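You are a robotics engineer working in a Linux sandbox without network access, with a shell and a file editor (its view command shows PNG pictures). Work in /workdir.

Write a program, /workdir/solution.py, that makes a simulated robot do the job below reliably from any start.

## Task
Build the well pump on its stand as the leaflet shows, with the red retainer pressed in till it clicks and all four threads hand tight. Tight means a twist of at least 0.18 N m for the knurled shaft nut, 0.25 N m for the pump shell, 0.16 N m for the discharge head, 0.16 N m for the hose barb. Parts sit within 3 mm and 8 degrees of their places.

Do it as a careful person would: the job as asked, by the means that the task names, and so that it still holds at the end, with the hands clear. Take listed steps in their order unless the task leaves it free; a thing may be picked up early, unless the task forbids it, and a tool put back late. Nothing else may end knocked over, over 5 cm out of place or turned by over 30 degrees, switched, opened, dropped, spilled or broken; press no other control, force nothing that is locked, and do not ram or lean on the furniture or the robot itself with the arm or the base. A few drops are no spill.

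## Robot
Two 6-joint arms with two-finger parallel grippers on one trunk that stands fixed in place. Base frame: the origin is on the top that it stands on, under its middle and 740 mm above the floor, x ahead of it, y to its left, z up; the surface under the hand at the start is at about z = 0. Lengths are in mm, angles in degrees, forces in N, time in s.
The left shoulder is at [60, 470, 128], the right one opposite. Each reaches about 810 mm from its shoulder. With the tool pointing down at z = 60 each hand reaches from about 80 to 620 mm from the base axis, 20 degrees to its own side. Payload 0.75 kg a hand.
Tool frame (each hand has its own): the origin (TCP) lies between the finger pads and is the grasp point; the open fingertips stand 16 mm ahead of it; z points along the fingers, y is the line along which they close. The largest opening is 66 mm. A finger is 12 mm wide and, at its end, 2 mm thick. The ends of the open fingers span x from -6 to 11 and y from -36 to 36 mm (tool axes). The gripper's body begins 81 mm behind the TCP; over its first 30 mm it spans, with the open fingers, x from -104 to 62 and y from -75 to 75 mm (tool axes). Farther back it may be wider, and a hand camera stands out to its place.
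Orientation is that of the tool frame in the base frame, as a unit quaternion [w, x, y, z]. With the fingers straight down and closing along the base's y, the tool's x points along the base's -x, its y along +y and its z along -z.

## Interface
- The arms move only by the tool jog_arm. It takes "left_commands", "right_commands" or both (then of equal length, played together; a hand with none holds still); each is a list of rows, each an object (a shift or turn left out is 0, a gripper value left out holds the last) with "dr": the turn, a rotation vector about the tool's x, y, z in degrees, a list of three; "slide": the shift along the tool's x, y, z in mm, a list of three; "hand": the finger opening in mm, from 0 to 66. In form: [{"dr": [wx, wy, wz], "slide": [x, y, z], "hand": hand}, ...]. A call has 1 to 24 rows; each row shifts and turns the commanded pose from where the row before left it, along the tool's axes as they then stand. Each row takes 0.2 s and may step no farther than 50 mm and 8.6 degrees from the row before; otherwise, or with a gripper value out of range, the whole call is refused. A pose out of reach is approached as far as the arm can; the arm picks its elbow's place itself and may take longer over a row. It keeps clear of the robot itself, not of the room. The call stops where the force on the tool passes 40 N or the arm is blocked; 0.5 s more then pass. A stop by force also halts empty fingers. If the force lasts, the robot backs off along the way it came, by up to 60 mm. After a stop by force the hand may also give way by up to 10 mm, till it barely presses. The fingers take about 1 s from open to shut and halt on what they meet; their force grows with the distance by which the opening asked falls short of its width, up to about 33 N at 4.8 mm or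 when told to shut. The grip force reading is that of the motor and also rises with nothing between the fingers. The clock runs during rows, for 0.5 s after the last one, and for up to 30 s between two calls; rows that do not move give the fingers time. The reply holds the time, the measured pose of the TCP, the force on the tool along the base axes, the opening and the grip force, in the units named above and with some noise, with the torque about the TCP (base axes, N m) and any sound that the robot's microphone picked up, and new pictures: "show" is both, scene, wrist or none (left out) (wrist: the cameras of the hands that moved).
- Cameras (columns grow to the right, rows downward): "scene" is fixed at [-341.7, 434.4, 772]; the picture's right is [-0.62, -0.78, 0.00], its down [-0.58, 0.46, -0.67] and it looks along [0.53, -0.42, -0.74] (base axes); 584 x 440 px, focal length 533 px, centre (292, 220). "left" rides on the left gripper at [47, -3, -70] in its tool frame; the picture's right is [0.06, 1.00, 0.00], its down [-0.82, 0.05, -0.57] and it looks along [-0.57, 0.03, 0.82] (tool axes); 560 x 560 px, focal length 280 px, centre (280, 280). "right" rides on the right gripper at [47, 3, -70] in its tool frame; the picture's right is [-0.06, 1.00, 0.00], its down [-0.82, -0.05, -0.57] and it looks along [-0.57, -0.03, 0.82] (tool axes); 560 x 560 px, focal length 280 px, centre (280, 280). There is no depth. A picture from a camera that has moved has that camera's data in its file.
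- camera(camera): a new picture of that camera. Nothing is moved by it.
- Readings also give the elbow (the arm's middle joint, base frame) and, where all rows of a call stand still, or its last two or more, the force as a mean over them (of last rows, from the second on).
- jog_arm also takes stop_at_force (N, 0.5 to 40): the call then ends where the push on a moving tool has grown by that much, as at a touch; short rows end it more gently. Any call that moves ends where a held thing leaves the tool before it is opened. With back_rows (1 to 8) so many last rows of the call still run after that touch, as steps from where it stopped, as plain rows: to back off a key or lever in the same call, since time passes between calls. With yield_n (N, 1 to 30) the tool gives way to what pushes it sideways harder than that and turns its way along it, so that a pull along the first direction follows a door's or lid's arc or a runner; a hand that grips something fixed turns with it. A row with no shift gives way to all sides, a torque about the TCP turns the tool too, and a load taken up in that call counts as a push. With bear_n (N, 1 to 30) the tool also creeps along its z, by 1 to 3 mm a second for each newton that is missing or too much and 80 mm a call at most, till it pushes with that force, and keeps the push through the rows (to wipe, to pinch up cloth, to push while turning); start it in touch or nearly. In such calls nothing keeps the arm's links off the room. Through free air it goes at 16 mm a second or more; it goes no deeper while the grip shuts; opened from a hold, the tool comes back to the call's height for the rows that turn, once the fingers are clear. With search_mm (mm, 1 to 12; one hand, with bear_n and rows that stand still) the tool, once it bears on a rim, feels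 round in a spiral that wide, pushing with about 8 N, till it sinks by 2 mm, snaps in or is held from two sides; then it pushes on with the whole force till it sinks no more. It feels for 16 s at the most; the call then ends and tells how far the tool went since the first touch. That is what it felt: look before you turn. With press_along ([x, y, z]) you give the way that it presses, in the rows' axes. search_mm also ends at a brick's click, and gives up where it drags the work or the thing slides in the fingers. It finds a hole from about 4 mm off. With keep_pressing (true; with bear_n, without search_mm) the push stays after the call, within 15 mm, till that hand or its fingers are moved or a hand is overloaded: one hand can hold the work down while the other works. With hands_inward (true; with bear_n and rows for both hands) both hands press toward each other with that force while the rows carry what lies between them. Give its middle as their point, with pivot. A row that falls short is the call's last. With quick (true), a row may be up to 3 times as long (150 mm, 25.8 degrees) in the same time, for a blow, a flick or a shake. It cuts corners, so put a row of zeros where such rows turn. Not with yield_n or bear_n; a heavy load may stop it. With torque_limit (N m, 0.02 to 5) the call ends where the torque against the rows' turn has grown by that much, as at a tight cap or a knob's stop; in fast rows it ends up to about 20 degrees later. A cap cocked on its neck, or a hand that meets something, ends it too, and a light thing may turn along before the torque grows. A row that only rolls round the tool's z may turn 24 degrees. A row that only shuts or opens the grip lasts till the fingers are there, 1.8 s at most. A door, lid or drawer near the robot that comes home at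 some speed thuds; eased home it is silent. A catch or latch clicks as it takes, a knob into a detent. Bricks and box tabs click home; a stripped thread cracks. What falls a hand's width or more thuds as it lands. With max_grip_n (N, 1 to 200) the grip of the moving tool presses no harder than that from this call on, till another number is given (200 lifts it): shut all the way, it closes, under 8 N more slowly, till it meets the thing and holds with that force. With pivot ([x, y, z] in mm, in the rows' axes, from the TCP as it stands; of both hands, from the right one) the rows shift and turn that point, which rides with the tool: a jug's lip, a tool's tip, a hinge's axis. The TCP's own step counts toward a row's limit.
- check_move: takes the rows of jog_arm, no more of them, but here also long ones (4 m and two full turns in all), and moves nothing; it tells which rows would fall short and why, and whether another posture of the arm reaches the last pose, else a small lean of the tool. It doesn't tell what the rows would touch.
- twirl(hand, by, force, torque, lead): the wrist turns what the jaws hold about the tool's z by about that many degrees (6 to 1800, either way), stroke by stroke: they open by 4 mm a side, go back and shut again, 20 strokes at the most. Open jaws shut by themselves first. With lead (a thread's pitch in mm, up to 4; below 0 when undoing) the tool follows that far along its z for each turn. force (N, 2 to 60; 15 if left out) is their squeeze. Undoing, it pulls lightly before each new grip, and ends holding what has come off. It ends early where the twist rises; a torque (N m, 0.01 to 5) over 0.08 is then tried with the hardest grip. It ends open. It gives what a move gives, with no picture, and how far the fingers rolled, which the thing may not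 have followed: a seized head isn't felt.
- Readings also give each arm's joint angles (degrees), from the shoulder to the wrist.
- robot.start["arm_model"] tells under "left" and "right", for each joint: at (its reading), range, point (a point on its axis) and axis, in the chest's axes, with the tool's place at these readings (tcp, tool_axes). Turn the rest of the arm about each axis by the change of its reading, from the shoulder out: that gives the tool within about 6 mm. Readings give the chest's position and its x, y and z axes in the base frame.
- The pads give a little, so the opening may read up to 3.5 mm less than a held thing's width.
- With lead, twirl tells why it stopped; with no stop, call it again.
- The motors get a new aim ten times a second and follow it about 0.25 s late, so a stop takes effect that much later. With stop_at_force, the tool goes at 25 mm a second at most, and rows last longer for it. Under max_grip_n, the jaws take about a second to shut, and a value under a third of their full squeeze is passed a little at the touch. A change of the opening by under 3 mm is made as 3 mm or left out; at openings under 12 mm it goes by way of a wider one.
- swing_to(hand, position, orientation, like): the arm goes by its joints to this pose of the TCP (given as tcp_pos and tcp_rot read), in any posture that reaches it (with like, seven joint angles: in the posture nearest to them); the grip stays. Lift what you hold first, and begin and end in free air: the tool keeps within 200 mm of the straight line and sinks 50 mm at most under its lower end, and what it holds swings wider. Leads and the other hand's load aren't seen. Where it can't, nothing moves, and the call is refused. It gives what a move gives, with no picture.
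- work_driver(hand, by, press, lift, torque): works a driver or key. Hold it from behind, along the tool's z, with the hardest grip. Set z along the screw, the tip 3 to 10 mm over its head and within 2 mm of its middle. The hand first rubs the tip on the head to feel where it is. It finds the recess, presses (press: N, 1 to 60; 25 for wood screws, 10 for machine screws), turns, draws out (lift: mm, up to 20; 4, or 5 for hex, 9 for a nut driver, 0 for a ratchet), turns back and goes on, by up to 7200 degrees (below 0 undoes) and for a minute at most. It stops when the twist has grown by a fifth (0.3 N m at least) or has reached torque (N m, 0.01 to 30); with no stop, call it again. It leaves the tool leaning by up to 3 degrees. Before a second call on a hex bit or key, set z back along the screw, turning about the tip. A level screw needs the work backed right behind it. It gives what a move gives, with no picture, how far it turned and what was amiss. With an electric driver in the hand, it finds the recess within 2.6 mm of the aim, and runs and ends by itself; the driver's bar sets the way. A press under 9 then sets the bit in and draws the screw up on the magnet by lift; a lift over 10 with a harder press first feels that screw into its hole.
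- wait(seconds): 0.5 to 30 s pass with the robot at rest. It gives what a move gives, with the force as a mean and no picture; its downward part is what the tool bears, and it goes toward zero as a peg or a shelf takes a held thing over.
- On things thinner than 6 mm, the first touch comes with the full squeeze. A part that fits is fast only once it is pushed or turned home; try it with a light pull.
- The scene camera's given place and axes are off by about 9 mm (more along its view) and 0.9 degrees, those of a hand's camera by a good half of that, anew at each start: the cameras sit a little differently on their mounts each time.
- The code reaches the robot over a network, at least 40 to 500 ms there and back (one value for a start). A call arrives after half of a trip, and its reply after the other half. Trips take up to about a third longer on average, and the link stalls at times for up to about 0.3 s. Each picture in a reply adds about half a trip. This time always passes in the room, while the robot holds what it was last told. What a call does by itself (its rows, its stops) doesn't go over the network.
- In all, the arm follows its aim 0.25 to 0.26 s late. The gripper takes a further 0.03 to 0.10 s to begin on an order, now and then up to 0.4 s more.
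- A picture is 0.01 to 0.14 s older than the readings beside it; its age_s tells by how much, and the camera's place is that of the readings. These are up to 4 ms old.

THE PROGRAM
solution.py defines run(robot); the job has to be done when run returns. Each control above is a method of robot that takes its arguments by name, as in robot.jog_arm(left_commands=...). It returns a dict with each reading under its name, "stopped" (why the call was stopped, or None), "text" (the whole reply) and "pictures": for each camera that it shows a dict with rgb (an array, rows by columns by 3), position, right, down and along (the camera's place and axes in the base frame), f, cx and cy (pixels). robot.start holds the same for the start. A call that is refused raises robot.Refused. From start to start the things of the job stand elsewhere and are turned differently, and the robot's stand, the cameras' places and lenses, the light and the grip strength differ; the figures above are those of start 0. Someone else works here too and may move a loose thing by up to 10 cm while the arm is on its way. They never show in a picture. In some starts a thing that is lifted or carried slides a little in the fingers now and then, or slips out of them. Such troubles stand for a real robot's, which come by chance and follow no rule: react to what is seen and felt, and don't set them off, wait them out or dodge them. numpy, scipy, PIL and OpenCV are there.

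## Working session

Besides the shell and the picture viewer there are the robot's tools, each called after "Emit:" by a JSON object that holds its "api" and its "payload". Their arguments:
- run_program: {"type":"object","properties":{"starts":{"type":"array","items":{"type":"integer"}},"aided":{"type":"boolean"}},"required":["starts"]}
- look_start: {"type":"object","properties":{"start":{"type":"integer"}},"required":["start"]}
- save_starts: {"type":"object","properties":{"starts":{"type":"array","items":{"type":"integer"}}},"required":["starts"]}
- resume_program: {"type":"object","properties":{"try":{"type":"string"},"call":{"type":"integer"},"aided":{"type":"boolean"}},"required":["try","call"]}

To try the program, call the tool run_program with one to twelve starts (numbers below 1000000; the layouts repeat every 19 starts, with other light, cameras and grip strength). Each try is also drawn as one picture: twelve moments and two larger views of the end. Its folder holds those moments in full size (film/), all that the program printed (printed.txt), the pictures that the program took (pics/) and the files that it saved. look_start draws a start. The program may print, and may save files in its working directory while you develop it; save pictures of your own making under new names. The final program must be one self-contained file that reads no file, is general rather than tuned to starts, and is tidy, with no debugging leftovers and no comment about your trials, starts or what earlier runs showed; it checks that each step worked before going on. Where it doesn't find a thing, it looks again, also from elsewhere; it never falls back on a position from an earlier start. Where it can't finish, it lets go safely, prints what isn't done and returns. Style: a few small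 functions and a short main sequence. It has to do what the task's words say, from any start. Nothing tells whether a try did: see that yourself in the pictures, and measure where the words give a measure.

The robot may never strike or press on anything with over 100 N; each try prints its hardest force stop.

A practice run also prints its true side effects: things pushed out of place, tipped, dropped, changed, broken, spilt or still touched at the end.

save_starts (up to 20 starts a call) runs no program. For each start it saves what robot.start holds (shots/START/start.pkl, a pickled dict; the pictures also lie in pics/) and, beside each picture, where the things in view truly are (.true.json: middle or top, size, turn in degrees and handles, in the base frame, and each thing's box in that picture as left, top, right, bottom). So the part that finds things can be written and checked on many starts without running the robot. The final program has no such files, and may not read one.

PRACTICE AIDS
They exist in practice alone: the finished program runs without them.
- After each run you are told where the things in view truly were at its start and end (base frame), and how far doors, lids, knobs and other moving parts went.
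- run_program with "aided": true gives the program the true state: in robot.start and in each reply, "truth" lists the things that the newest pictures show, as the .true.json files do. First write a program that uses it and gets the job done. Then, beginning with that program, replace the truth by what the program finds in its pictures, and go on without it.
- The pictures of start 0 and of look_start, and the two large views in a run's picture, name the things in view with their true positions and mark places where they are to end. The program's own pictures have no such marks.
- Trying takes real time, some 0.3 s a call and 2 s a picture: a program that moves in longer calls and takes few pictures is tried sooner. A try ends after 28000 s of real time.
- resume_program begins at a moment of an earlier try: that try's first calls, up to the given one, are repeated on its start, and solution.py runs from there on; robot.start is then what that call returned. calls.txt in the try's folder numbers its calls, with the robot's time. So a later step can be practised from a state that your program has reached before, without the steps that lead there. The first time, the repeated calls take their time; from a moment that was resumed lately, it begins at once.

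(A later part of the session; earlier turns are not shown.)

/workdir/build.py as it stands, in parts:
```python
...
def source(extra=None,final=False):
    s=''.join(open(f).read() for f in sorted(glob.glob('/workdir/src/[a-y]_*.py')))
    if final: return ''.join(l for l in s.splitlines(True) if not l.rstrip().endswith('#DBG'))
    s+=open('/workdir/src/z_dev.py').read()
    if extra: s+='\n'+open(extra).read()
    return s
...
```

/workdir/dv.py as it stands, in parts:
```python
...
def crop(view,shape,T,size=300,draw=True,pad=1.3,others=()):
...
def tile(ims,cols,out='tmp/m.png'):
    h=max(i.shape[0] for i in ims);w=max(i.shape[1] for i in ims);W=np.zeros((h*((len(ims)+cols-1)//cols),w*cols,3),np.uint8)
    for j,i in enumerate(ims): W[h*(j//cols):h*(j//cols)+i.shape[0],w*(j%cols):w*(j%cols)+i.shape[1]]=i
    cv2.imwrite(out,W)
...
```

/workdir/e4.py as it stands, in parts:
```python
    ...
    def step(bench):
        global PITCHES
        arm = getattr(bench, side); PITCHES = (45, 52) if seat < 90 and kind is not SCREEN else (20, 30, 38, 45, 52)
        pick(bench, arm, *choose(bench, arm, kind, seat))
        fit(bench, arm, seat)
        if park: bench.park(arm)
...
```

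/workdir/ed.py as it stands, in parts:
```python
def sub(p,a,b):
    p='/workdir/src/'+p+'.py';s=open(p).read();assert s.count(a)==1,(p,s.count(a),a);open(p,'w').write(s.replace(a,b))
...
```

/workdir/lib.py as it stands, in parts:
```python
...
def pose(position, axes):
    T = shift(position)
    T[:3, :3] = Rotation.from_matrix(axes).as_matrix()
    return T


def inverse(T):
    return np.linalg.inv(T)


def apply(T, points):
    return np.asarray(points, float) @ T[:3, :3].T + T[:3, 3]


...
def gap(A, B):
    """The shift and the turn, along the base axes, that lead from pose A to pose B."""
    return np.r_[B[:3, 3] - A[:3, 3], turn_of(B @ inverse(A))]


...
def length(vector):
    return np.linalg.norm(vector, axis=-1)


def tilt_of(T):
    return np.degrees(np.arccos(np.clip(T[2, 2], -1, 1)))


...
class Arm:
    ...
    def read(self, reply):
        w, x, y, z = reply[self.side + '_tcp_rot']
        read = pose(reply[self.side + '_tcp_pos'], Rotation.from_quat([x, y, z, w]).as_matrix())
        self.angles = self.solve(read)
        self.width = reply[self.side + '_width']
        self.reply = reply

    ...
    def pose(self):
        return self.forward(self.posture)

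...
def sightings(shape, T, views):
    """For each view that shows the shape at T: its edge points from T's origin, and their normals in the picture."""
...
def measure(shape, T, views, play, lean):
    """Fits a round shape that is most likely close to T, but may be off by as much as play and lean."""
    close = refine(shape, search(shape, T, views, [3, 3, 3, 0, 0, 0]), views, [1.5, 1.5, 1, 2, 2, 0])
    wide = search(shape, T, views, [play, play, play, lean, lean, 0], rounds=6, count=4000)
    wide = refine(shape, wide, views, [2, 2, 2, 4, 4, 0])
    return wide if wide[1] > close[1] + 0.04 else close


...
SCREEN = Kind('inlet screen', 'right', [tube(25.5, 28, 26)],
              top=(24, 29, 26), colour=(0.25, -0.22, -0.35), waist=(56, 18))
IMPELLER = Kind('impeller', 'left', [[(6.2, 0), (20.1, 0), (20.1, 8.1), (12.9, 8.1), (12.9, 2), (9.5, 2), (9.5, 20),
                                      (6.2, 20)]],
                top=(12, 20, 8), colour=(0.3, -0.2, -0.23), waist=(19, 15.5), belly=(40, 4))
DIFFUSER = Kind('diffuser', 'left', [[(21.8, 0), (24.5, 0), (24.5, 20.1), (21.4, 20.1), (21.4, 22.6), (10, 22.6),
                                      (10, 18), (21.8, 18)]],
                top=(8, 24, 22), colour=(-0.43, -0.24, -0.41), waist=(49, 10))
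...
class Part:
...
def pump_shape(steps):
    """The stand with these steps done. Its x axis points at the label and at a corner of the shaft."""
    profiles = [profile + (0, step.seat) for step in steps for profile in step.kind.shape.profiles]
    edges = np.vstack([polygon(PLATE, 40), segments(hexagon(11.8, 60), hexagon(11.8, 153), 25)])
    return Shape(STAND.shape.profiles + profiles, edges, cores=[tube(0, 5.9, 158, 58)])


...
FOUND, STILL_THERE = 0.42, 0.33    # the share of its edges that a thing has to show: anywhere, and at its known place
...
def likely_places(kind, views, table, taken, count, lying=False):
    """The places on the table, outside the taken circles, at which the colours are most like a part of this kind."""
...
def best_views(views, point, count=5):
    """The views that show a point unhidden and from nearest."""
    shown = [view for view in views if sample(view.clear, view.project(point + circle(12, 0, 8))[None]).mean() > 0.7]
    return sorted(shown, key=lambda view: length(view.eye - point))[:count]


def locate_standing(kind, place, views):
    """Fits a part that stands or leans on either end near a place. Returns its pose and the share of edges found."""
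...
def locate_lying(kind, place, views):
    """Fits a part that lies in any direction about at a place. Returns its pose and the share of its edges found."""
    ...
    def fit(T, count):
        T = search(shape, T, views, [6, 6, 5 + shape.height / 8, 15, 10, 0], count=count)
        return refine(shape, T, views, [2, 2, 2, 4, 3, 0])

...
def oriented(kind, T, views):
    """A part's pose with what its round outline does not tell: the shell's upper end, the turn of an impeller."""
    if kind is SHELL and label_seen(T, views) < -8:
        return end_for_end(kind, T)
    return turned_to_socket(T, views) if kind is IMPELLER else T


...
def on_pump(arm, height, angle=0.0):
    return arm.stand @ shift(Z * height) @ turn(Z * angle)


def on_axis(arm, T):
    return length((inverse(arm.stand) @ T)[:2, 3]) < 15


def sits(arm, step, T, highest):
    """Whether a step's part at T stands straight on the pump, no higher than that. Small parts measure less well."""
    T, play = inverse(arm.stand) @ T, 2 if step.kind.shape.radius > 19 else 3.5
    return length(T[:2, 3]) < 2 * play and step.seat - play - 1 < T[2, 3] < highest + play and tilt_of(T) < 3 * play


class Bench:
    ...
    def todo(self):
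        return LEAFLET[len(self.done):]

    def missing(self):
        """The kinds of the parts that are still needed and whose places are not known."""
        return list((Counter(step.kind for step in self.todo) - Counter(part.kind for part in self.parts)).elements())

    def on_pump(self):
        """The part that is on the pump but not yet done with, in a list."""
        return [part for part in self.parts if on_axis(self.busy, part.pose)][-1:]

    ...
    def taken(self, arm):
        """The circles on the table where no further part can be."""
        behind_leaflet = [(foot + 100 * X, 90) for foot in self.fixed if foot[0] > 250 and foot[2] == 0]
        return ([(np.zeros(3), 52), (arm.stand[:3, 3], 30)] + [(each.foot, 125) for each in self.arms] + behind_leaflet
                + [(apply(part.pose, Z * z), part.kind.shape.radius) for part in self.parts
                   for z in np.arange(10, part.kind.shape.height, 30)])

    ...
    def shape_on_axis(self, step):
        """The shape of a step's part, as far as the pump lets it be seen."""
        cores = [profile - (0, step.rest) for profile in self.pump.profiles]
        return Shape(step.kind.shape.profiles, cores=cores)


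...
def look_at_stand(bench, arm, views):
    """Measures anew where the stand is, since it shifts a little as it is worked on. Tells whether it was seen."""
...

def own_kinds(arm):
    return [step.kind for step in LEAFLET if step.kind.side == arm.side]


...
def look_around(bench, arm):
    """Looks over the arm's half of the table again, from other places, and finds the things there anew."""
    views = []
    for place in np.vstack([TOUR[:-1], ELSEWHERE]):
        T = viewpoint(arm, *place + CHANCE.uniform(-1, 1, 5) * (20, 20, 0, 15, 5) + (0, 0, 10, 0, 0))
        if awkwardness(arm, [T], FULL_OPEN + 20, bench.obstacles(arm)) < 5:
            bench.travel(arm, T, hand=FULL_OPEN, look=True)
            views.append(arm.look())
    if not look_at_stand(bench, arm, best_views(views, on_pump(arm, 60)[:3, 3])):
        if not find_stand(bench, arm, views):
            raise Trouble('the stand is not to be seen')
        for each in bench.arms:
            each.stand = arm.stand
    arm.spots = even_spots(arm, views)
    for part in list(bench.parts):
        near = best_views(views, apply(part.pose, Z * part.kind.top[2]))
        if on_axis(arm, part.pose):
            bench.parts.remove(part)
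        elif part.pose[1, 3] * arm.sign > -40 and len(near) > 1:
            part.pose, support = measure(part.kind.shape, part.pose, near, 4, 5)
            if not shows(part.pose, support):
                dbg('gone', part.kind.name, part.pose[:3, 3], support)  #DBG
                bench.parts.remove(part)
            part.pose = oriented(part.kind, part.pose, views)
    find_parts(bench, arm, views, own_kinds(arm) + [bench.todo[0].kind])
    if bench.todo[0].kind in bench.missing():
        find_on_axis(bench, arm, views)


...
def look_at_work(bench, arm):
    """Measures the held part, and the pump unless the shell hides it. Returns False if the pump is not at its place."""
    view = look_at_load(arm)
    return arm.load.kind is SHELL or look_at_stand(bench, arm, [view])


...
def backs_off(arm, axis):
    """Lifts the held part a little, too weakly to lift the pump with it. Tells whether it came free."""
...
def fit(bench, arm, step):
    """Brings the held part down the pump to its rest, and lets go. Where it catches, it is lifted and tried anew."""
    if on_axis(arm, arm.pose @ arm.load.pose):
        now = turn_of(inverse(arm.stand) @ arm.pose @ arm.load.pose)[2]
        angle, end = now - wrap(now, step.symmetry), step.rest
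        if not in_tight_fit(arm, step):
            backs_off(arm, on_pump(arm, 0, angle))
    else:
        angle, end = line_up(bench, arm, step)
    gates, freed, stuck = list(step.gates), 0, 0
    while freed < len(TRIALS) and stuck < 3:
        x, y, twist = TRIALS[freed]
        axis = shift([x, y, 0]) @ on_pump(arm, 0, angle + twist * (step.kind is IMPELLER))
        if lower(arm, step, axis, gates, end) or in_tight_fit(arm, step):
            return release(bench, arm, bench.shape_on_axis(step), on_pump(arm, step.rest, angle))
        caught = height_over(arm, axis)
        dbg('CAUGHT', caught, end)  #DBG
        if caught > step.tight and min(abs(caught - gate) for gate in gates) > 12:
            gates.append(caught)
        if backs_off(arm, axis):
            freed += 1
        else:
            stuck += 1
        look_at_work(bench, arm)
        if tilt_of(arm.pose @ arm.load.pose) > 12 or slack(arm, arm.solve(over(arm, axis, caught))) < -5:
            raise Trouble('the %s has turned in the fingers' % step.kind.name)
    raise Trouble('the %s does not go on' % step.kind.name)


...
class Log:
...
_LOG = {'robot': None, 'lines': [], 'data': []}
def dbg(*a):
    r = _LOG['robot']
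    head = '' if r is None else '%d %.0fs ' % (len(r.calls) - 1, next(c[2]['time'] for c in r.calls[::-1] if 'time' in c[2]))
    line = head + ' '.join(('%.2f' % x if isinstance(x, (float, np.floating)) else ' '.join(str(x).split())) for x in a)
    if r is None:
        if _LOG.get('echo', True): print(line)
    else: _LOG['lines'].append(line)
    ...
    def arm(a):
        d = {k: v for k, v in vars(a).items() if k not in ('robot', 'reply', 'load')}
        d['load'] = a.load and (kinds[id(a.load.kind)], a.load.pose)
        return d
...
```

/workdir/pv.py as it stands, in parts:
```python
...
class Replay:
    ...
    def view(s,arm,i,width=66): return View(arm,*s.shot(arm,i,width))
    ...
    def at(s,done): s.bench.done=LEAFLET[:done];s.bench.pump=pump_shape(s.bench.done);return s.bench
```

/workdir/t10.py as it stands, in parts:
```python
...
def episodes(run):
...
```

```bash
cd /workdir; cat > t12.py <<'E'
from pv import *
lib._LOG['echo']=False;ims=[]
r=Replay('runs/050_start95');b=r.at(14);arm=r.right;step=b.todo[0];print(step.kind.name)
shape=b.shape_on_axis(step)
for rel,lo,hi in ((650,651,662),(684,685,697),(724,725,736),(758,759,770)):
    views=r.views(arm,lo,hi)
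    old=arm.stand.copy();look_at_stand(b,arm,best_views(views,on_pump(arm,60)[:3,3]));print('stand',gap(old,arm.stand).round(1),round(tilt_of(arm.stand),2))
    v=r.view(arm,rel);T,s=measure(shape,on_pump(arm,step.rest),[v],8,15);P=inverse(arm.stand)@T
    print(rel,'release',P[:3,3].round(1),round(tilt_of(P),1),round(s,2),sits(arm,step,T,step.rest));ims.append(crop(v,shape,T,size=400,pad=1.6))
    vs=best_views(views,on_pump(arm,step.rest)[:3,3])
    for z in [step.rest,*np.arange(step.seat,max(step.gates)+9,10)]:
        T,s=measure(shape,on_pump(arm,z),vs,6,15);P=inverse(arm.stand)@T
        print('   axis',z,P[:3,3].round(1),round(tilt_of(P),1),round(s,2),sits(arm,step,T,step.rest))
    ims+= [crop(x,shape,T,size=400,pad=1.6,draw=False) for x in vs[:3]]
tile(ims,4)
E
time ./py t12.py
```

```text
discharge head
stand [-0.7  1.3  0.  -0.3  0.1 -1.5] 0.24
650 release [ -3.2  -5.8 195.6] 18.2 0.75 False
   axis 196 [ -2.9  -4.7 195.9] 18.0 0.54 False
   axis 190 [ -2.9  -4.6 195.9] 18.0 0.54 False
   axis 200 [ -2.8  -4.7 195.9] 18.0 0.54 False
stand [-0.3 -0.3  0.  -0.1  0.1  0.3] 0.35
684 release [  1.7   2.  195. ] 12.1 0.65 False
   axis 196 [  2.2   2.7 196. ] 11.4 0.43 False
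   axis 190 [  2.2   2.7 195.9] 11.4 0.43 False
   axis 200 [  2.1   2.5 195.9] 11.4 0.43 False
stand [-0.1  0.2 -0.   0.1 -0.   0.1] 0.22
724 release [  1.   -3.3 197.5] 13.3 0.4 False
   axis 196 [ -2.9  -7.7 195.9] 24.0 0.46 False
   axis 190 [ -3.   -7.7 195.9] 24.1 0.46 False
   axis 200 [ -3.   -7.8 195.9] 24.2 0.45 False
stand [ 0.  -0.3  0.  -0.  -0.1 -0.2] 0.21
758 release [  1.8   2.7 195.1] 15.5 0.63 False
   axis 196 [  2.8   3.6 196.3] 15.1 0.39 False
   axis 190 [  2.8   3.7 196.3] 15.1 0.39 False
   axis 200 [  2.7   3.6 196.3] 15.0 0.39 False
real	0m29.351s
user	0m30.227s
sys	0m0.936s
```

View /workdir/tmp/m.png

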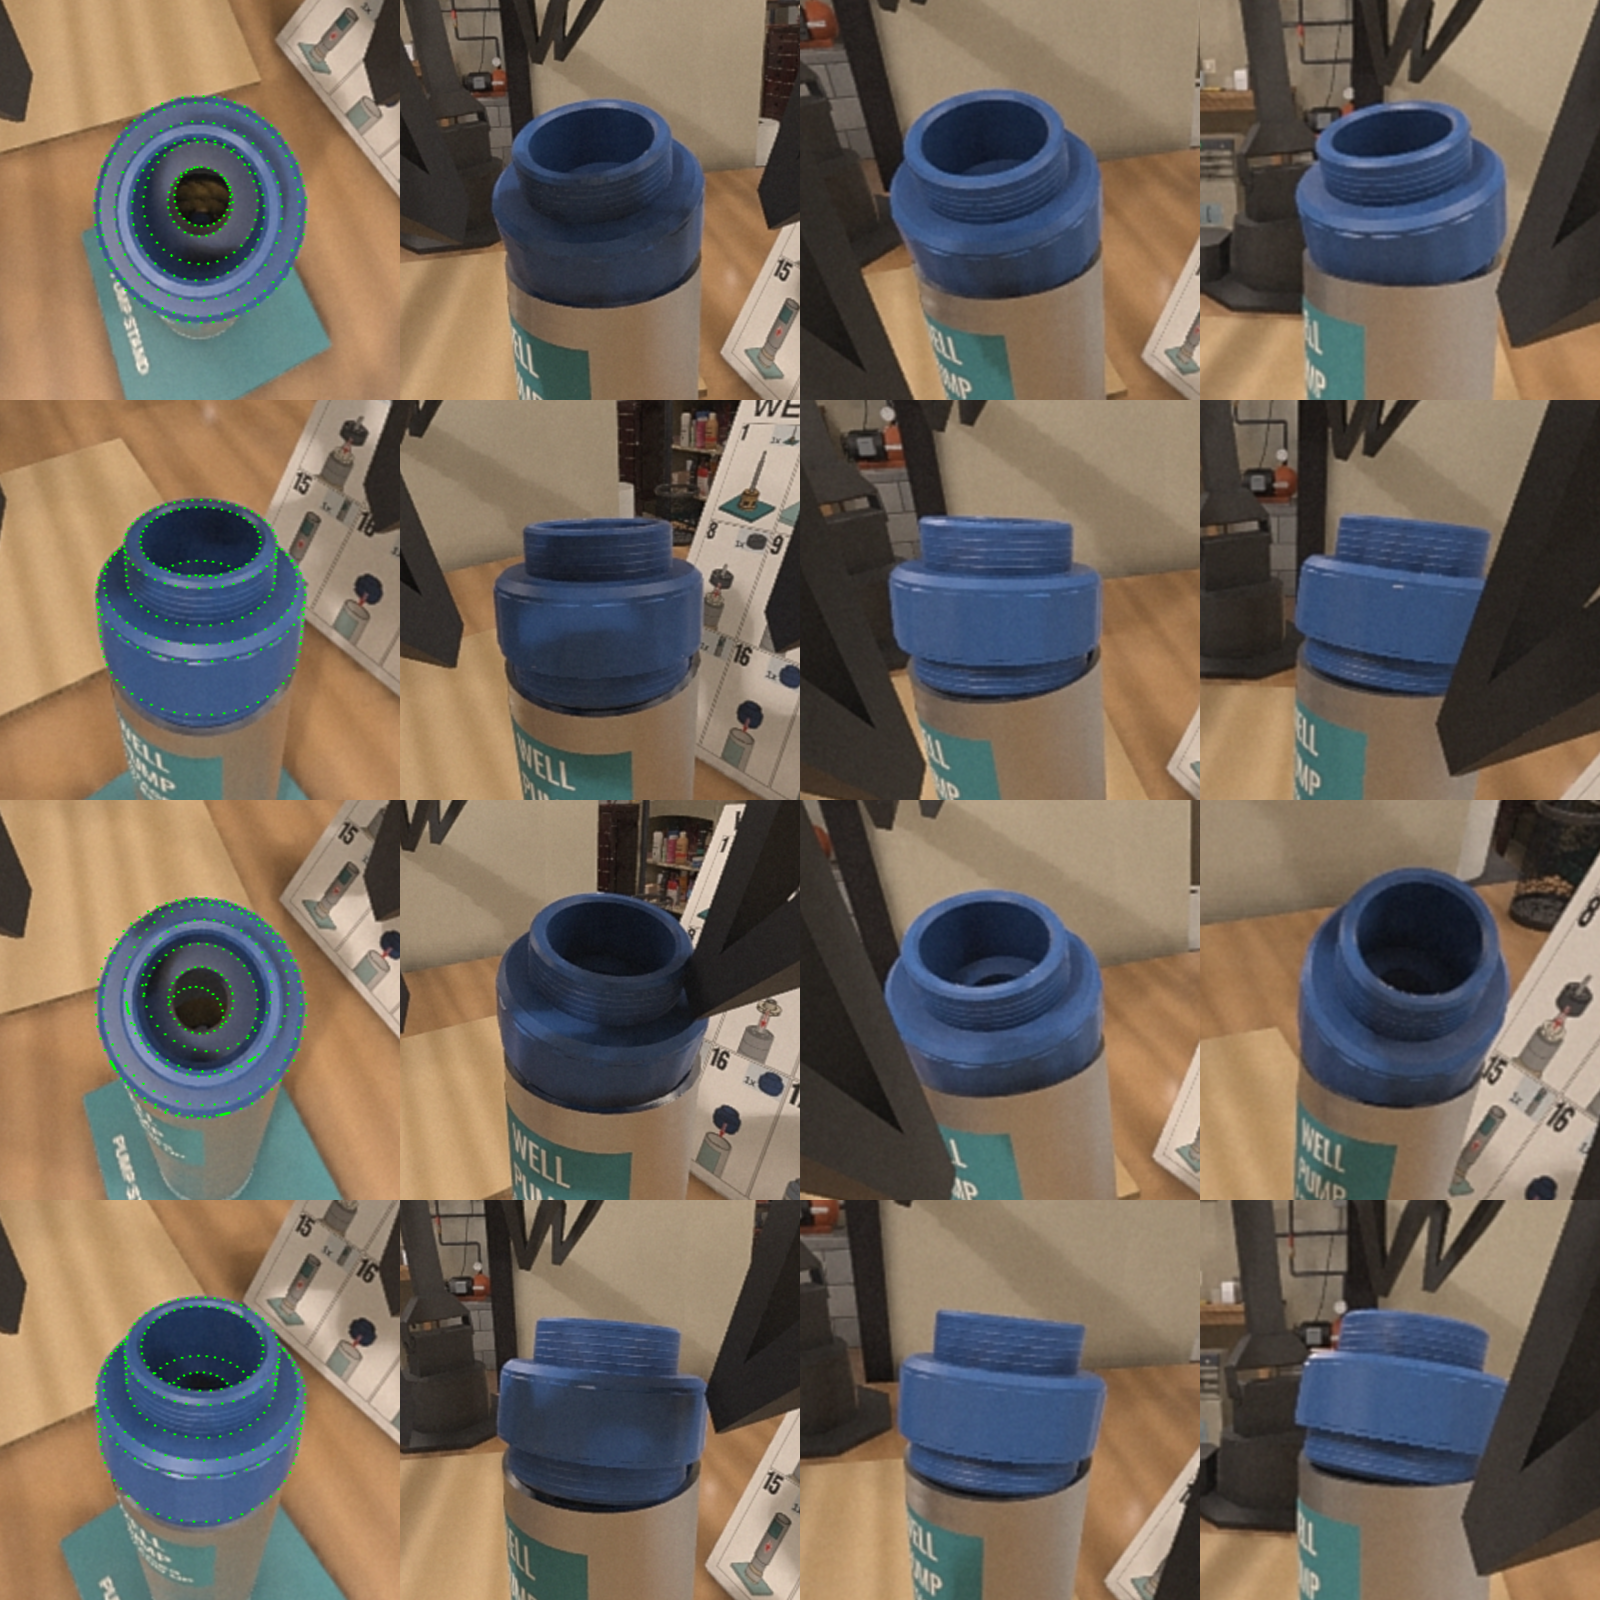

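```bash
cd /workdir
cat ed.py; cat rc.py; cat build.py; grep -n "def look" -A8 src/b_arm.py; grep -n "find_parts\|find_on_axis" *.py src/*.py | grep -v "^lib.py\|^solution.py"
```

```text
def sub(p,a,b):
    p='/workdir/src/'+p+'.py';s=open(p).read();assert s.count(a)==1,(p,s.count(a),a);open(p,'w').write(s.replace(a,b))
def func(p,name,new):
    import re
    p='/workdir/src/'+p+'.py';s=open(p).read()
    m=re.search(r'^( *)(def|class) %s\b'%name,s,re.M);ind=m.group(1)
    e=re.search(r'\n\n+(?=%s\S)|\n\n+(?=\S)|\n\Z'%ind,s[m.start():])
    end=m.start()+e.start()
    open(p,'w').write(s[:m.start()]+new.strip('\n')+s[end:])
"""rc.py: rebuild the bench as it was at a look_around in a harness run"""
from dv import *
import lib
np.set_printoptions(precision=1,suppress=True,linewidth=200)
def scene(run,end,side,kind,lo=None):
    """bench + views of the look_around that ends at call `end`"""
    L=pickle.load(open(run+'/log.pkl','rb'));D=pickle.load(open(run+'/data.pkl','rb'))
    st=[d for d in D if d[1]=='state' and d[0]<=end][-1];b=restore(FakeRobot(L[0][2]),st[3])
    arm=[a for a in b.arms if a.side==side][0];b.busy=arm
    lines=[l.split() for l in open(run+'/dbg.txt')]
    pk=[l for l in lines if int(l[0])>=st[0] and l[2]=='pick'][0];xy=np.array([float(x) for x in re.findall(r'-?\d+\.\d*',' '.join(pk))[:2]])
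    p=min((p for p in b.parts if p.kind is kind),key=lambda p:length(p.pose[:2,3]-xy));b.parts.remove(p)
    lo=lo or max(int(l[0]) for l in lines if l[2]=='TROUBLE' and int(l[0])<end-3)+3
    sh=shots(L,arm,lo,end);views=[s() for s in sh.values()]
    tr=[t for i in range(lo,end+1) for t in L[i][2].get('truth',[])]
    return b,arm,views,L
CASES=[('runs/043_start19',82,'right',HEAD),('runs/043_start21',44,'right',SHELL),('runs/043_start21',333,'right',POPPET),('runs/043_start22',261,'right',BARB),
       ('runs/043_start21',434,'right',HEAD),('runs/043_start21',606,'left',DIFFUSER),('runs/043_start22',113,'left',IMPELLER),('runs/043_start22',432,'left',DIFFUSER),('runs/043_start24',81,'left',DIFFUSER)]
"""build.py final | build.py [-x extra.py] [-r RUNDIR checkpoint] [-l LAST]"""
import sys,glob,re,pickle,zlib,base64,os
def source(extra=None,final=False):
    s=''.join(open(f).read() for f in sorted(glob.glob('/workdir/src/[a-y]_*.py')))
    if final: return ''.join(l for l in s.splitlines(True) if not l.rstrip().endswith('#DBG'))
    s+=open('/workdir/src/z_dev.py').read()
    if extra: s+='\n'+open(extra).read()
    return s
if __name__=='__main__':
    A=sys.argv[1:];opt=lambda k,n=1:A[A.index(k)+1:A.index(k)+1+n] if k in A else [None]*n
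    s=source(final=True) if 'final' in A else source(opt('-x')[0])+'\nrun = logged(run)\n'
    if '-l' in A: s+='LAST = %s\n'%opt('-l')[0]
    if '-r' in A:
        run,name=opt('-r',2);D=pickle.load(open(run+'/data.pkl','rb'))
        d=[d for d in D if d[1]=='state' and d[2]==name][-1];off=d[0]+sum(x[2] for x in D if x[1]=='offset')+int(opt('-o')[0] or 0)
        s+='import zlib,base64\nOFFSET=%d\nRESUME=(%r,zlib.decompress(base64.b64decode(%r)))\n'%(off,d[2],base64.b64encode(zlib.compress(d[3])))
        print('resume at call',off)
    compile(s,'solution.py','exec');open('/workdir/solution.py','w').write(s);open('/workdir/lib.py','w').write(source())
229:    def look(self):
230-        return View(self, *self.shot())
pv.py:18:                b.fixed=np.vstack([b.fixed,leaflet_surface(triangulated(views,m))]);find_parts(b,arm,views,own_kinds(arm))
t11.py:6:        views=r.views(arm,lo,hi);b.parts=list(P);find_parts(b,arm,views,[DIFFUSER,IMPELLER])
t8.py:7:find_parts(b,arm,views,[DIFFUSER,IMPELLER])
t8.py:9:find_on_axis(b,arm,views)
t9.py:8:        find_parts(b,arm,views,[DIFFUSER,IMPELLER]);find_on_axis(b,arm,views)
src/h_bench.py:133:def find_parts(bench, arm, views, kinds):
src/h_bench.py:147:def find_on_axis(bench, arm, views):
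src/h_bench.py:179:                return find_parts(bench, arm, views, own_kinds(arm))
src/h_bench.py:218:    find_parts(bench, arm, views, own_kinds(arm) + [bench.todo[0].kind])
src/h_bench.py:220:        find_on_axis(bench, arm, views)
```

```bash
cd /workdir; cp lib.py lib_old.py; cat > tmp/edit.py <<'E'
import sys;sys.path.insert(0,'/workdir')
from ed import *
s=open('/workdir/src/h_bench.py').read()
a=s.index('def find_parts(');b=s.index('def own_kinds(')
new='''def find_standing(bench, arm, views, kind):
    """Adds the missing parts of a kind that the views show standing on the table."""
    for place in likely_places(kind, views, arm.table, bench.taken(arm), bench.missing().count(kind) + 6):
        T, support = locate_standing(kind, place, views)
        dbg('found' if support > FOUND else 'not', kind.name, T[:3, 3], tilt_of(T), support)  #DBG
        if support > FOUND:
            bench.parts.append(Part(kind, oriented(kind, T, views)))
        if kind not in bench.missing():
            break


def find_on_axis(bench, arm, views, kind, least=FOUND):
    """Adds a part of the kind that is due if it has come to rest on the pump, where it is most likely in its place."""
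    step = bench.todo[0]
    if kind is not step.kind:
        return
    shape, views = bench.shape_on_axis(step), best_views(views, on_pump(arm, step.rest)[:3, 3])
    heights = [step.rest, *np.arange(step.seat, max(step.gates) + 9, 10)]
    fits = [measure(shape, on_pump(arm, z), views, 6, 15) for z in heights]
    for T, support in fits: dbg('on axis', (inverse(arm.stand) @ T)[:3, 3], tilt_of(T), support)  #DBG
    fits = [(T, support) for T, support in fits if support > least and (inverse(arm.stand) @ T)[2, 3] > step.seat - 3]
    if fits:
        T, _ = max(fits, key=lambda fit: fit[1] + 0.05 * sits(arm, step, fit[0], step.rest))
        bench.parts.append(Part(kind, oriented(kind, T, views)))


def find_lying(bench, arm, views, kind):
    """Adds the part of a kind that the views show best as lying. A single view could take any edge for one."""
    places = likely_places(kind, views, arm.table, bench.taken(arm), 7, lying=True)
    fits = [locate_lying(kind, place, views) for place in places]
    for T, support in fits: dbg('lying', kind.name, T[:3, 3], tilt_of(T), support, len(list(sightings(kind.shape, T, views))))  #DBG
    fits = [(T, support) for T, support in fits if support > FOUND and len(list(sightings(kind.shape, T, views))) > 1]
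    if fits:
        T, _ = max(fits, key=lambda fit: fit[1])
        bench.parts.append(Part(kind, oriented(kind, T, views)))


def find_parts(bench, arm, views, kinds):
    """Adds the missing parts of these kinds that the views show, by the surest way of finding them first."""
    for kind in (kind for kind in PLAINEST_FIRST if kind in kinds):
        for find in (find_standing, find_on_axis, find_lying):
            if kind in bench.missing():
                find(bench, arm, views, kind)


'''
open('/workdir/src/h_bench.py','w').write(s[:a]+new+s[b:])
sub('h_bench','''            bench.parts.remove(part)
        elif part.pose''','''            bench.parts.remove(part)
            find_on_axis(bench, arm, views, part.kind, STILL_THERE + 0.03)
        elif part.pose''')
sub('h_bench','''    if bench.todo[0].kind in bench.missing():
        find_on_axis(bench, arm, views)
''','')
sub('j_build','''            backs_off(arm, on_pump(arm, 0, angle))
''','''            backs_off(arm, on_pump(arm, 0, angle))
            look_at_work(bench, arm)
''')
E
python tmp/edit.py && python - <<'E'
import sys;sys.path.insert(0,'/workdir')
import build
open('/workdir/lib.py','w').write(build.source())
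E
cmp solution.py bak/final_049.py && echo solution-unchanged; tail -22 src/h_bench.py; cat src/z_dev.py | head -40; cat t9.py; nproc; free -g
```

```text
solution-unchanged
        T = viewpoint(arm, *place + CHANCE.uniform(-1, 1, 5) * (20, 20, 0, 15, 5) + (0, 0, 10, 0, 0))
        if awkwardness(arm, [T], FULL_OPEN + 20, bench.obstacles(arm)) < 5:
            bench.travel(arm, T, hand=FULL_OPEN, look=True)
            views.append(arm.look())
    if not look_at_stand(bench, arm, best_views(views, on_pump(arm, 60)[:3, 3])):
        if not find_stand(bench, arm, views):
            raise Trouble('the stand is not to be seen')
        for each in bench.arms:
            each.stand = arm.stand
    arm.spots = even_spots(arm, views)
    for part in list(bench.parts):
        near = best_views(views, apply(part.pose, Z * part.kind.top[2]))
        if on_axis(arm, part.pose):
            bench.parts.remove(part)
            find_on_axis(bench, arm, views, part.kind, STILL_THERE + 0.03)
        elif part.pose[1, 3] * arm.sign > -40 and len(near) > 1:
            part.pose, support = measure(part.kind.shape, part.pose, near, 4, 5)
            if not shows(part.pose, support):
                dbg('gone', part.kind.name, part.pose[:3, 3], support)  #DBG
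                bench.parts.remove(part)
            part.pose = oriented(part.kind, part.pose, views)
    find_parts(bench, arm, views, own_kinds(arm) + [bench.todo[0].kind])

import pickle, traceback, time
np.set_printoptions(precision=2, suppress=True, linewidth=220)
class Log:
    def __init__(s, robot):
        s._r = robot; s.start = robot.start; s.Refused = robot.Refused; s.calls = [('start', {}, robot.start)]
    def __getattr__(s, n):
        f = getattr(s._r, n)
        def g(**k):
            r = f(**k); s.calls.append((n, k, r)); return r
        return g
_LOG = {'robot': None, 'lines': [], 'data': []}
def dbg(*a):
    r = _LOG['robot']
    head = '' if r is None else '%d %.0fs ' % (len(r.calls) - 1, next(c[2]['time'] for c in r.calls[::-1] if 'time' in c[2]))
    line = head + ' '.join(('%.2f' % x if isinstance(x, (float, np.floating)) else ' '.join(str(x).split())) for x in a)
    if r is None:
        if _LOG.get('echo', True): print(line)
    else: _LOG['lines'].append(line)
def keep(*a):
    r = _LOG['robot']
    if r is not None: _LOG['data'].append((len(r.calls) - 1,) + a)
def logged(main):
    def run(robot):
        robot = _LOG['robot'] = Log(robot); _LOG['lines'].clear(); _LOG['data'].clear(); keep('offset', OFFSET)
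        try: main(robot)
        except Exception:
            dbg(traceback.format_exc()); print(traceback.format_exc()[-200:])
        finally:
            open('dbg.txt', 'w').write('\n'.join(_LOG['lines']) + '\n')
            pickle.dump(robot.calls, open('log.pkl', 'wb')); pickle.dump(_LOG['data'], open('data.pkl', 'wb'))
    return run
def checkpoint(bench, name=None):
    name = name or 's%d' % len(bench.done)
    kinds = {id(v): k for k, v in globals().items() if isinstance(v, Kind)}
    def arm(a):
        d = {k: v for k, v in vars(a).items() if k not in ('robot', 'reply', 'load')}
        d['load'] = a.load and (kinds[id(a.load.kind)], a.load.pose)
        return d
    state = dict(arms=[arm(a) for a in bench.arms], parts=[(kinds[id(p.kind)], p.pose) for p in bench.parts],
from pv import *
for run,done,rng,side in (('runs/050_start102',9,[(454,465),(468,480),(489,500),(504,515),(519,529)],'left'),('runs/050_start96',9,[(510,522),(526,538)],'left')):
    lib._LOG['echo']=False;r=Replay(run);lib._LOG['echo']=True
    b=r.at(done);arm=getattr(r,side);P=[p for p in b.parts if p.kind not in(IMPELLER,DIFFUSER,SCREEN)]
    for lo,hi in rng:
        print('==',run,lo,hi);views=r.views(arm,lo,hi)
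        look_at_stand(b,arm,best_views(views,on_pump(arm,60)[:3,3]));b.parts=list(P)
        find_parts(b,arm,views,[DIFFUSER,IMPELLER]);find_on_axis(b,arm,views)
2
               total        used        free      shared  buff/cache   available
Mem:               3           0           3           0           0           3
Swap:              0           0           0
```

```bash
cd /workdir; cat e5.py; sed -n 40,70p src/z_dev.py; ls -d runs/04[1356]_* | tr '\n' ' '; du -sh runs; df -h . | tail -1
```

```text
_travel = Bench.travel
def drop(bench, arm, step):
    """carry toward the pump and let go on the way"""
    _, angle, end = fitting(bench, arm, step, arm.load.pose)
    goal = over(arm, on_pump(arm, 0, angle), bench.pump.height + 12)
    path = route(arm, arm.solve(goal), bench.obstacles(arm))
    k = int(RNG.integers(0, min(9, len(path) - 2)))
    if k: arm.follow(path[:k])
    dbg('DROP', step.kind.name, (arm.pose @ arm.load.pose)[:3, 3])
    arm.jog([{'hand': float(opening_for(step.kind))}, STILL, STILL])
def _harness(robot):
    global RNG
    bench = Bench(robot)
    RNG = np.random.default_rng(int(abs(robot.start['left_tcp_pos'][0] + robot.start['right_tcp_pos'][1]) * 10))
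    take_stock(bench)
    res = []
    for i in RNG.permutation([0, 1, 2, 11, 12, 13, 14, 15, 16, 17]):
        step = LEAFLET[i]; bench.done = LEAFLET[:i]
        checkpoint(bench)
        dropped = False; ok = False
        for mishaps in range(7):
            bench.mishaps = max(mishaps - 1, 0)
            try:
                if mishaps: recover(bench, step)
                if step.kind in bench.missing(): raise Trouble('missing')
                if dropped and step.kind in (IMPELLER, DIFFUSER):
                    others = [p for p in bench.parts if p.kind is step.kind and id(p) in known]
                    for p in others: p.kind, p.was = Kind('x', 'left', [tube(0, step.kind.shape.radius, 22)], None, None, None), p.kind
                try:
                    arm = fetch(bench, step)
                finally:
                    for p in bench.parts: p.kind = getattr(p, 'was', p.kind)
                if not dropped:
                    keepalive = list(bench.parts); known = {id(p) for p in keepalive}
                    drop(bench, arm, step); dropped = True
                    raise Trouble('dropped')
                look_at_load(arm)
                dbg('RECOVERED', step.kind.name, mishaps)
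                set_down(bench, arm); ok = True
                break
            except Trouble as t:
                dbg('TROUBLE', t)
        res.append('%s %s%d' % (step.kind.name[-5:], 'ok' if ok else 'FAIL', mishaps))
        if not ok:
            with suppress(Trouble): free_hand(bench)
    print(', '.join(res))
run = _harness
    state = dict(arms=[arm(a) for a in bench.arms], parts=[(kinds[id(p.kind)], p.pose) for p in bench.parts],
                 done=len(bench.done), busy=bench.arms.index(bench.busy), fixed=bench.fixed)
    keep('state', name, pickle.dumps(state)); dbg('=====', name, bench.todo[0].kind.name if bench.todo else '')
def restore(robot, blob):
    state, g = pickle.loads(blob), globals()
    if 'built' in state:
        state = dict(arms=[state['right'], state['left']], parts=state['parts'], done=len(state['built']), fixed=state['rest']['fixed'],
                     busy=int(len(state['built']) in range(2, 12)))
        for d in state['arms']: d.update(push=np.zeros(6), heard='', spots=np.array([[x, y * d['sign'], 0.] for x in (130, 190) for y in (260, 200)]))
    bench = object.__new__(Bench); bench.fixed = state['fixed']; bench.arms = []; bench.mishaps = 0
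    for d in state['arms']:
        a = object.__new__(Arm); vars(a).update(d); a.robot = robot; a.reply = {}; a.foot = a.shoulder * (1, 1, 0)
        a.load = a.load and Part(g[a.load[0]], a.load[1]); bench.arms.append(a)
    bench.parts = [Part(g[k], T) for k, T in state['parts']]; bench.busy = bench.arms[state['busy']]
    bench.done = LEAFLET[:state['done']]; bench.pump = pump_shape(bench.done)
    return bench
RESUME = None
OFFSET = 0
LAST = 99
_full_run = run
def run(robot):
    if not RESUME and LAST == 99: return _full_run(robot)
    bench = restore(robot, RESUME[1]) if RESUME else Bench(robot)
    if not RESUME: take_stock(bench)
    for step in bench.todo:
        checkpoint(bench)
        if len(bench.done) >= LAST: return
        install(bench, step)
    checkpoint(bench); bench.park()
runs/041_start38 runs/041_start39 runs/041_start40 runs/041_start41 runs/041_start42 runs/041_start43 runs/041_start44 runs/041_start45 runs/041_start49 runs/041_start50 runs/041_start54 runs/041_start56 runs/043_start19 runs/043_start21 runs/043_start22 runs/043_start24 runs/045_start19 runs/045_start21 runs/045_start22 runs/045_start24 runs/046_start57 runs/046_start58 runs/046_start59 runs/046_start60 runs/046_start61 runs/046_start62 runs/046_start63 runs/046_start64 runs/046_start66 runs/046_start68 runs/046_start69 runs/046_start75 17G	runs
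/dev/vda        252G   19G   64G  23% /
```

```bash
cd /workdir; cat > t13.py <<'E'
from pv import *
import time
np.set_printoptions(precision=1,suppress=True,linewidth=200)
for run,done,rng,side in (('runs/050_start97',7,[(400,410)],'left'),('runs/050_start102',9,[(454,465),(468,480),(489,500),(504,515),(519,529)],'left'),('runs/050_start96',9,[(510,522),(526,538)],'left')):
    lib._LOG['echo']=False;r=Replay(run)
    b=r.at(done);arm=getattr(r,side);P=[p for p in b.parts if p.kind not in(IMPELLER,DIFFUSER,SCREEN)]
    for lo,hi in rng:
        print('==',run,lo,hi);views=r.views(arm,lo,hi);lib._LOG['echo']=False
        look_at_stand(b,arm,best_views(views,on_pump(arm,60)[:3,3]));b.parts=list(P);t=time.time()
        find_parts(b,arm,views,[DIFFUSER,IMPELLER])
        for p in b.parts[len(P):]: print('  ',p.kind.name,p.pose[:3,3],round(tilt_of(p.pose)),'ON AXIS' if on_axis(arm,p.pose) else '')
        print('   missing',[k.name for k in b.missing()],'%.0fs'%(time.time()-t));t=time.time()
        lib._LOG['echo']=True;find_lying(b,arm,views,IMPELLER);print('   %.0fs'%(time.time()-t))
E
time ./py t13.py
```

```text
== runs/050_start97 400 410
   diffuser [167.3 308.8  10.1] 0 
   diffuser [306.4 177.2  29.3] 168 
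   impeller [ 26.9 328.   10.2] 0 
   impeller [186.4 -30.8 146.9] 2 ON AXIS
   missing [] 11s
lying impeller [-55.8 382.3 21.4] 70.86 0.59 1
lying impeller [ 357. -129.1 29.3] 130.26 0.39 7
lying impeller [ 154.8 -186.8 26. ] 114.88 0.33 8
lying impeller [354.5 74.9 17.7] 128.54 0.43 7
lying impeller [357.3 -40.1 12.7] 127.85 0.43 8
lying impeller [356.1 212.5 16.1] 129.20 0.47 7
lying impeller [348.3 6.3 24.6] 129.37 0.43 8
   28s
== runs/050_start102 454 465
   diffuser [175.3 297.7   8.2] 0 
   impeller [144.4 -29.6 147.6] 4 ON AXIS
   missing [] 7s
lying impeller [400.1 117. 10.2] 134.20 0.44 5
lying impeller [370.3 22.1 19.2] 135.55 0.43 8
lying impeller [ 342.9 -130.3 17.1] 134.96 0.49 8
lying impeller [359.8 -10.8 24.4] 134.96 0.53 9
lying impeller [393.7 92.5 12.2] 135.08 0.53 5
lying impeller [-55.3 73.2 24.6] 121.45 0.22 4
lying impeller [ 328.4 -159.6 26.6] 136.86 0.46 6
   32s
== runs/050_start102 468 480
   diffuser [175.2 297.7   9.3] 0 
   impeller [144.2 -28.7 148.4] 4 ON AXIS
   missing [] 8s
lying impeller [396.3 114. 19.2] 129.43 0.41 7
lying impeller [369. 22.3 21.3] 135.16 0.42 8
lying impeller [ 348.6 -111.3 15.8] 130.36 0.44 7
lying impeller [370.8 -24.4 10.7] 132.19 0.44 8
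lying impeller [ -9.4 135.3 23.8] 76.64 0.34 5
lying impeller [-57.3 78.2 21.8] 116.82 0.20 5
lying impeller [-55.9 381.8 24.5] 68.64 0.55 2
   28s
== runs/050_start102 489 500
   diffuser [175.2 297.7   8.6] 0 
   impeller [144.3 -28.8 148.2] 4 ON AXIS
   missing [] 7s
lying impeller [-66.8 76.2 18.6] 116.59 0.26 4
lying impeller [153.5 26.1 20.6] 121.00 0.37 8
lying impeller [276.7 71.3 16.4] 116.35 0.13 9
lying impeller [-15.3 30.1 29.7] 120.09 0.34 3
lying impeller [ 91.7 -56.6 26.8] 133.93 0.29 7
lying impeller [11.6 93.6 12. ] 65.53 0.30 4
lying impeller [ 359.5 -114.4 19.6] 135.38 0.45 8
   28s
== runs/050_start102 504 515
   diffuser [175.3 297.8   8.6] 0 
   impeller [144.2 -27.4 149. ] 5 ON AXIS
   missing [] 6s
lying impeller [-27.5 50.4 28.8] 97.10 0.23 8
lying impeller [ 141.4 -192.3 22.3] 138.50 0.32 7
lying impeller [142.9 25. 12.8] 123.92 0.35 10
lying impeller [ -7.2 126.6 26.3] 70.64 0.20 7
lying impeller [132.1 -37.8 12.9] 114.27 0.34 9
lying impeller [-67.8 379.6 16.6] 111.66 0.39 4
lying impeller [105.3 46.1 42.9] 97.25 0.27 10
   29s
== runs/050_start102 519 529
   diffuser [175.3 297.7   9.2] 0 
   impeller [144.3 -28.3 148.4] 5 ON AXIS
   missing [] 7s
lying impeller [-48.2 93.2 28.3] 135.15 0.23 5
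lying impeller [ 143.9 -181.7 32.4] 101.30 0.33 7
lying impeller [-58.5 385.2 19.2] 70.25 0.35 3
lying impeller [ -8.6 123.7 24.8] 73.75 0.29 5
lying impeller [147. 33.9 25.5] 127.38 0.31 8
lying impeller [ 3.7 73.8 16.8] 112.02 0.32 6
lying impeller [ 94.6 -43.5 12.5] 132.82 0.20 8
   30s
== runs/050_start96 510 522
   diffuser [232.2 359.3   5. ] 11 
   impeller [157.4 -11.  144.7] 1 ON AXIS
   missing [] 8s
lying impeller [328. 101.6 17.4] 121.62 0.31 9
lying impeller [ 141.2 -157.2 23.9] 154.32 0.24 8
lying impeller [350.5 -26.4 15.2] 124.02 0.39 10
lying impeller [344.3 11.9 15.1] 124.49 0.35 10
lying impeller [344.5 67.9 23.4] 119.82 0.36 7
lying impeller [ 363.2 -149.2 26.5] 123.22 0.33 8
lying impeller [357.9 -98.1 21.3] 124.72 0.36 8
   32s
== runs/050_start96 526 538
   diffuser [232.4 359.    5.8] 11 
   impeller [157.1  -9.9 145.1] 0 ON AXIS
   missing [] 8s
lying impeller [320.9 101. 15.2] 61.45 0.27 10
lying impeller [-89.9 385.6 14. ] 110.66 0.36 3
lying impeller [349.5 -50.6 37.7] 106.91 0.32 8
lying impeller [340.9 15.9 17. ] 121.02 0.28 12
lying impeller [346.6 61.3 38. ] 100.79 0.35 9
lying impeller [170.8 39.7 34.8] 116.42 0.41 7
lying impeller [-5.5 56.7 17.4] 105.77 0.20 6
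   30s
real	5m12.376s
user	5m12.159s
sys	0m3.299s
```

```bash
cd /workdir; cat > t14.py <<'E'
from dv import *
from t10 import episodes
np.set_printoptions(precision=0,suppress=True,linewidth=200)
lib._LOG['echo']=False
for run in sys.argv[1:]:
    seen=Counter()
    lines=[l.split() for l in open(run+'/dbg.txt') if l[:1].isdigit()]
    for t,b,arm,views,T in episodes(run):
        kind=b.todo[0].kind;name=kind.name.split()[-1]
        nxt=min([int(l[0]) for l in lines if int(l[0])>t+3 and l[2] in('TROUBLE','pick')]+[10**6])
        f=[l for l in lines if t<int(l[0])<=nxt and l[2]=='found' and name in l]
        tilts=[float(l[-2]) for l in f]
        if not any(45<x<150 for x in tilts) or seen[name]>=1: continue
        seen[name]+=1
        b.pump=pump_shape([])
        true=np.array([x['centre'] for x in T if name in x['name']]).reshape(-1,3)
        keep_=[p for p in b.parts if p.kind is not kind or (len(true) and length(true[:,:2]-p.pose[:2,3]).min()<6 and kind in (IMPELLER,DIFFUSER))]
        b.parts=keep_
        feet=b.fixed[(b.fixed[:,0]>250)&(b.fixed[:,2]==0)]
        print('==',run[5:],t,arm.side,name,flush=True)
        for place in likely_places(kind,views,arm.table,b.taken(arm),7,True):
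            P,s=locate_lying(kind,place,views);c=apply(P,Z*kind.shape.height/2)
            d=length(true-c).min() if len(true) else 999
            front=lambda p:np.interp(p[1],feet[:,1],feet[:,0])-p[0]
            print('   %s sup %.2f views %d best %d front %4.0f %4.0f z %2.0f tilt %3.0f'%('REAL ' if d<12 else 'ghost',s,len(list(sightings(kind.shape,P,views))),len(best_views(views,c)),front(place[:3,3]),front(c),c[2],tilt_of(P)),c[:2],flush=True)
E
(./py t14.py runs/045_start19 runs/045_start21 runs/043_start22 > tmp/a1.txt 2>&1 &) ; timeout 570 ./py t14.py runs/045_start22 runs/045_start24 runs/043_start24 > tmp/a2.txt 2>&1; cat tmp/a1.txt tmp/a2.txt | awk '/==/ || /REAL/ || $3>0.40'
```

```text
== 045_start19 224 right poppet
   REAL  sup 0.60 views 7 best 5 front  236  232 z 18 tilt 121 [ 136. -137.]
== 045_start19 336 right shell
   REAL  sup 0.64 views 12 best 5 front   35   27 z 27 tilt  90 [321. -47.]
   REAL  sup 0.63 views 12 best 5 front   54   27 z 27 tilt  90 [321. -47.]
   REAL  sup 0.64 views 12 best 5 front   15   27 z 27 tilt  90 [321. -47.]
   REAL  sup 0.64 views 12 best 5 front    8   27 z 27 tilt  90 [321. -47.]
   ghost sup 0.43 views 12 best 5 front   58   32 z 27 tilt  90 [319. -59.]
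== 045_start19 605 right barb
   ghost sup 0.61 views 10 best 5 front   65   60 z 25 tilt  91 [282. -24.]
== 045_start21 30 right shell
   REAL  sup 0.65 views 8 best 4 front   88   87 z 33 tilt  87 [ 259. -356.]
   REAL  sup 0.61 views 8 best 4 front   98   87 z 34 tilt  87 [ 259. -356.]
   REAL  sup 0.65 views 8 best 4 front   78   87 z 34 tilt  87 [ 259. -356.]
== 045_start21 332 right poppet
   REAL  sup 0.51 views 7 best 5 front  204  203 z 20 tilt  97 [ 143. -191.]
== 045_start21 398 right head
   ghost sup 0.50 views 12 best 5 front  245  247 z 29 tilt  90 [101. -51.]
== 045_start21 465 left diffuser
== 045_start22 119 right barb
   ghost sup 0.55 views 11 best 5 front  169  166 z 26 tilt  91 [ 157. -102.]
== 045_start22 166 right screen
   ghost sup 0.59 views 8 best 5 front  164  160 z 29 tilt  90 [168.  65.]
== 045_start22 312 right poppet
   ghost sup 0.56 views 2 best 2 front  134  138 z 15 tilt  99 [ 178. -427.]
   ghost sup 0.45 views 4 best 1 front  373  373 z 14 tilt 106 [ -55. -238.]
== 045_start22 660 right shell
   ghost sup 0.72 views 8 best 5 front  205  227 z 38 tilt  89 [  93. -197.]
   ghost sup 0.71 views 8 best 5 front  265  227 z 37 tilt  89 [  93. -197.]
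   ghost sup 0.69 views 8 best 5 front  169  227 z 38 tilt  90 [  93. -197.]
   ghost sup 0.71 views 8 best 5 front  301  227 z 37 tilt  89 [  93. -197.]
== 045_start24 162 right shell
   REAL  sup 0.71 views 9 best 5 front  190  190 z 38 tilt  90 [ 183. -209.]
   REAL  sup 0.71 views 9 best 5 front  207  190 z 38 tilt  90 [ 183. -209.]
   REAL  sup 0.71 views 9 best 5 front  174  190 z 37 tilt  90 [ 183. -209.]
   ghost sup 0.49 views 8 best 5 front  224  212 z 38 tilt  89 [ 171. -269.]
   ghost sup 0.48 views 11 best 5 front  166  180 z 36 tilt  89 [ 188. -184.]
== 045_start24 234 right poppet
   REAL  sup 0.56 views 6 best 5 front  288  289 z 21 tilt 101 [  77. -170.]
   ghost sup 0.56 views 2 best 1 front  427  430 z 19 tilt 106 [ -54. -233.]
== 043_start24 172 right shell
   ghost sup 0.74 views 11 best 5 front   75   74 z 33 tilt  86 [ 297. -193.]
   ghost sup 0.69 views 11 best 5 front   91   74 z 33 tilt  87 [ 297. -194.]
   ghost sup 0.77 views 11 best 5 front   52   74 z 34 tilt  94 [ 296. -194.]
   ghost sup 0.48 views 12 best 5 front  116  101 z 39 tilt  85 [ 261. -144.]
   ghost sup 0.41 views 9 best 5 front   31   31 z 26 tilt  95 [ 353. -270.]
   ghost sup 0.81 views 5 best 0 front  451  460 z 44 tilt  82 [ -83. -233.]
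== 043_start24 234 right poppet
   ghost sup 0.54 views 7 best 5 front  249  250 z 14 tilt 103 [ 106. -116.]
   ghost sup 0.42 views 3 best 1 front  438  442 z 14 tilt 110 [ -53. -323.]
```

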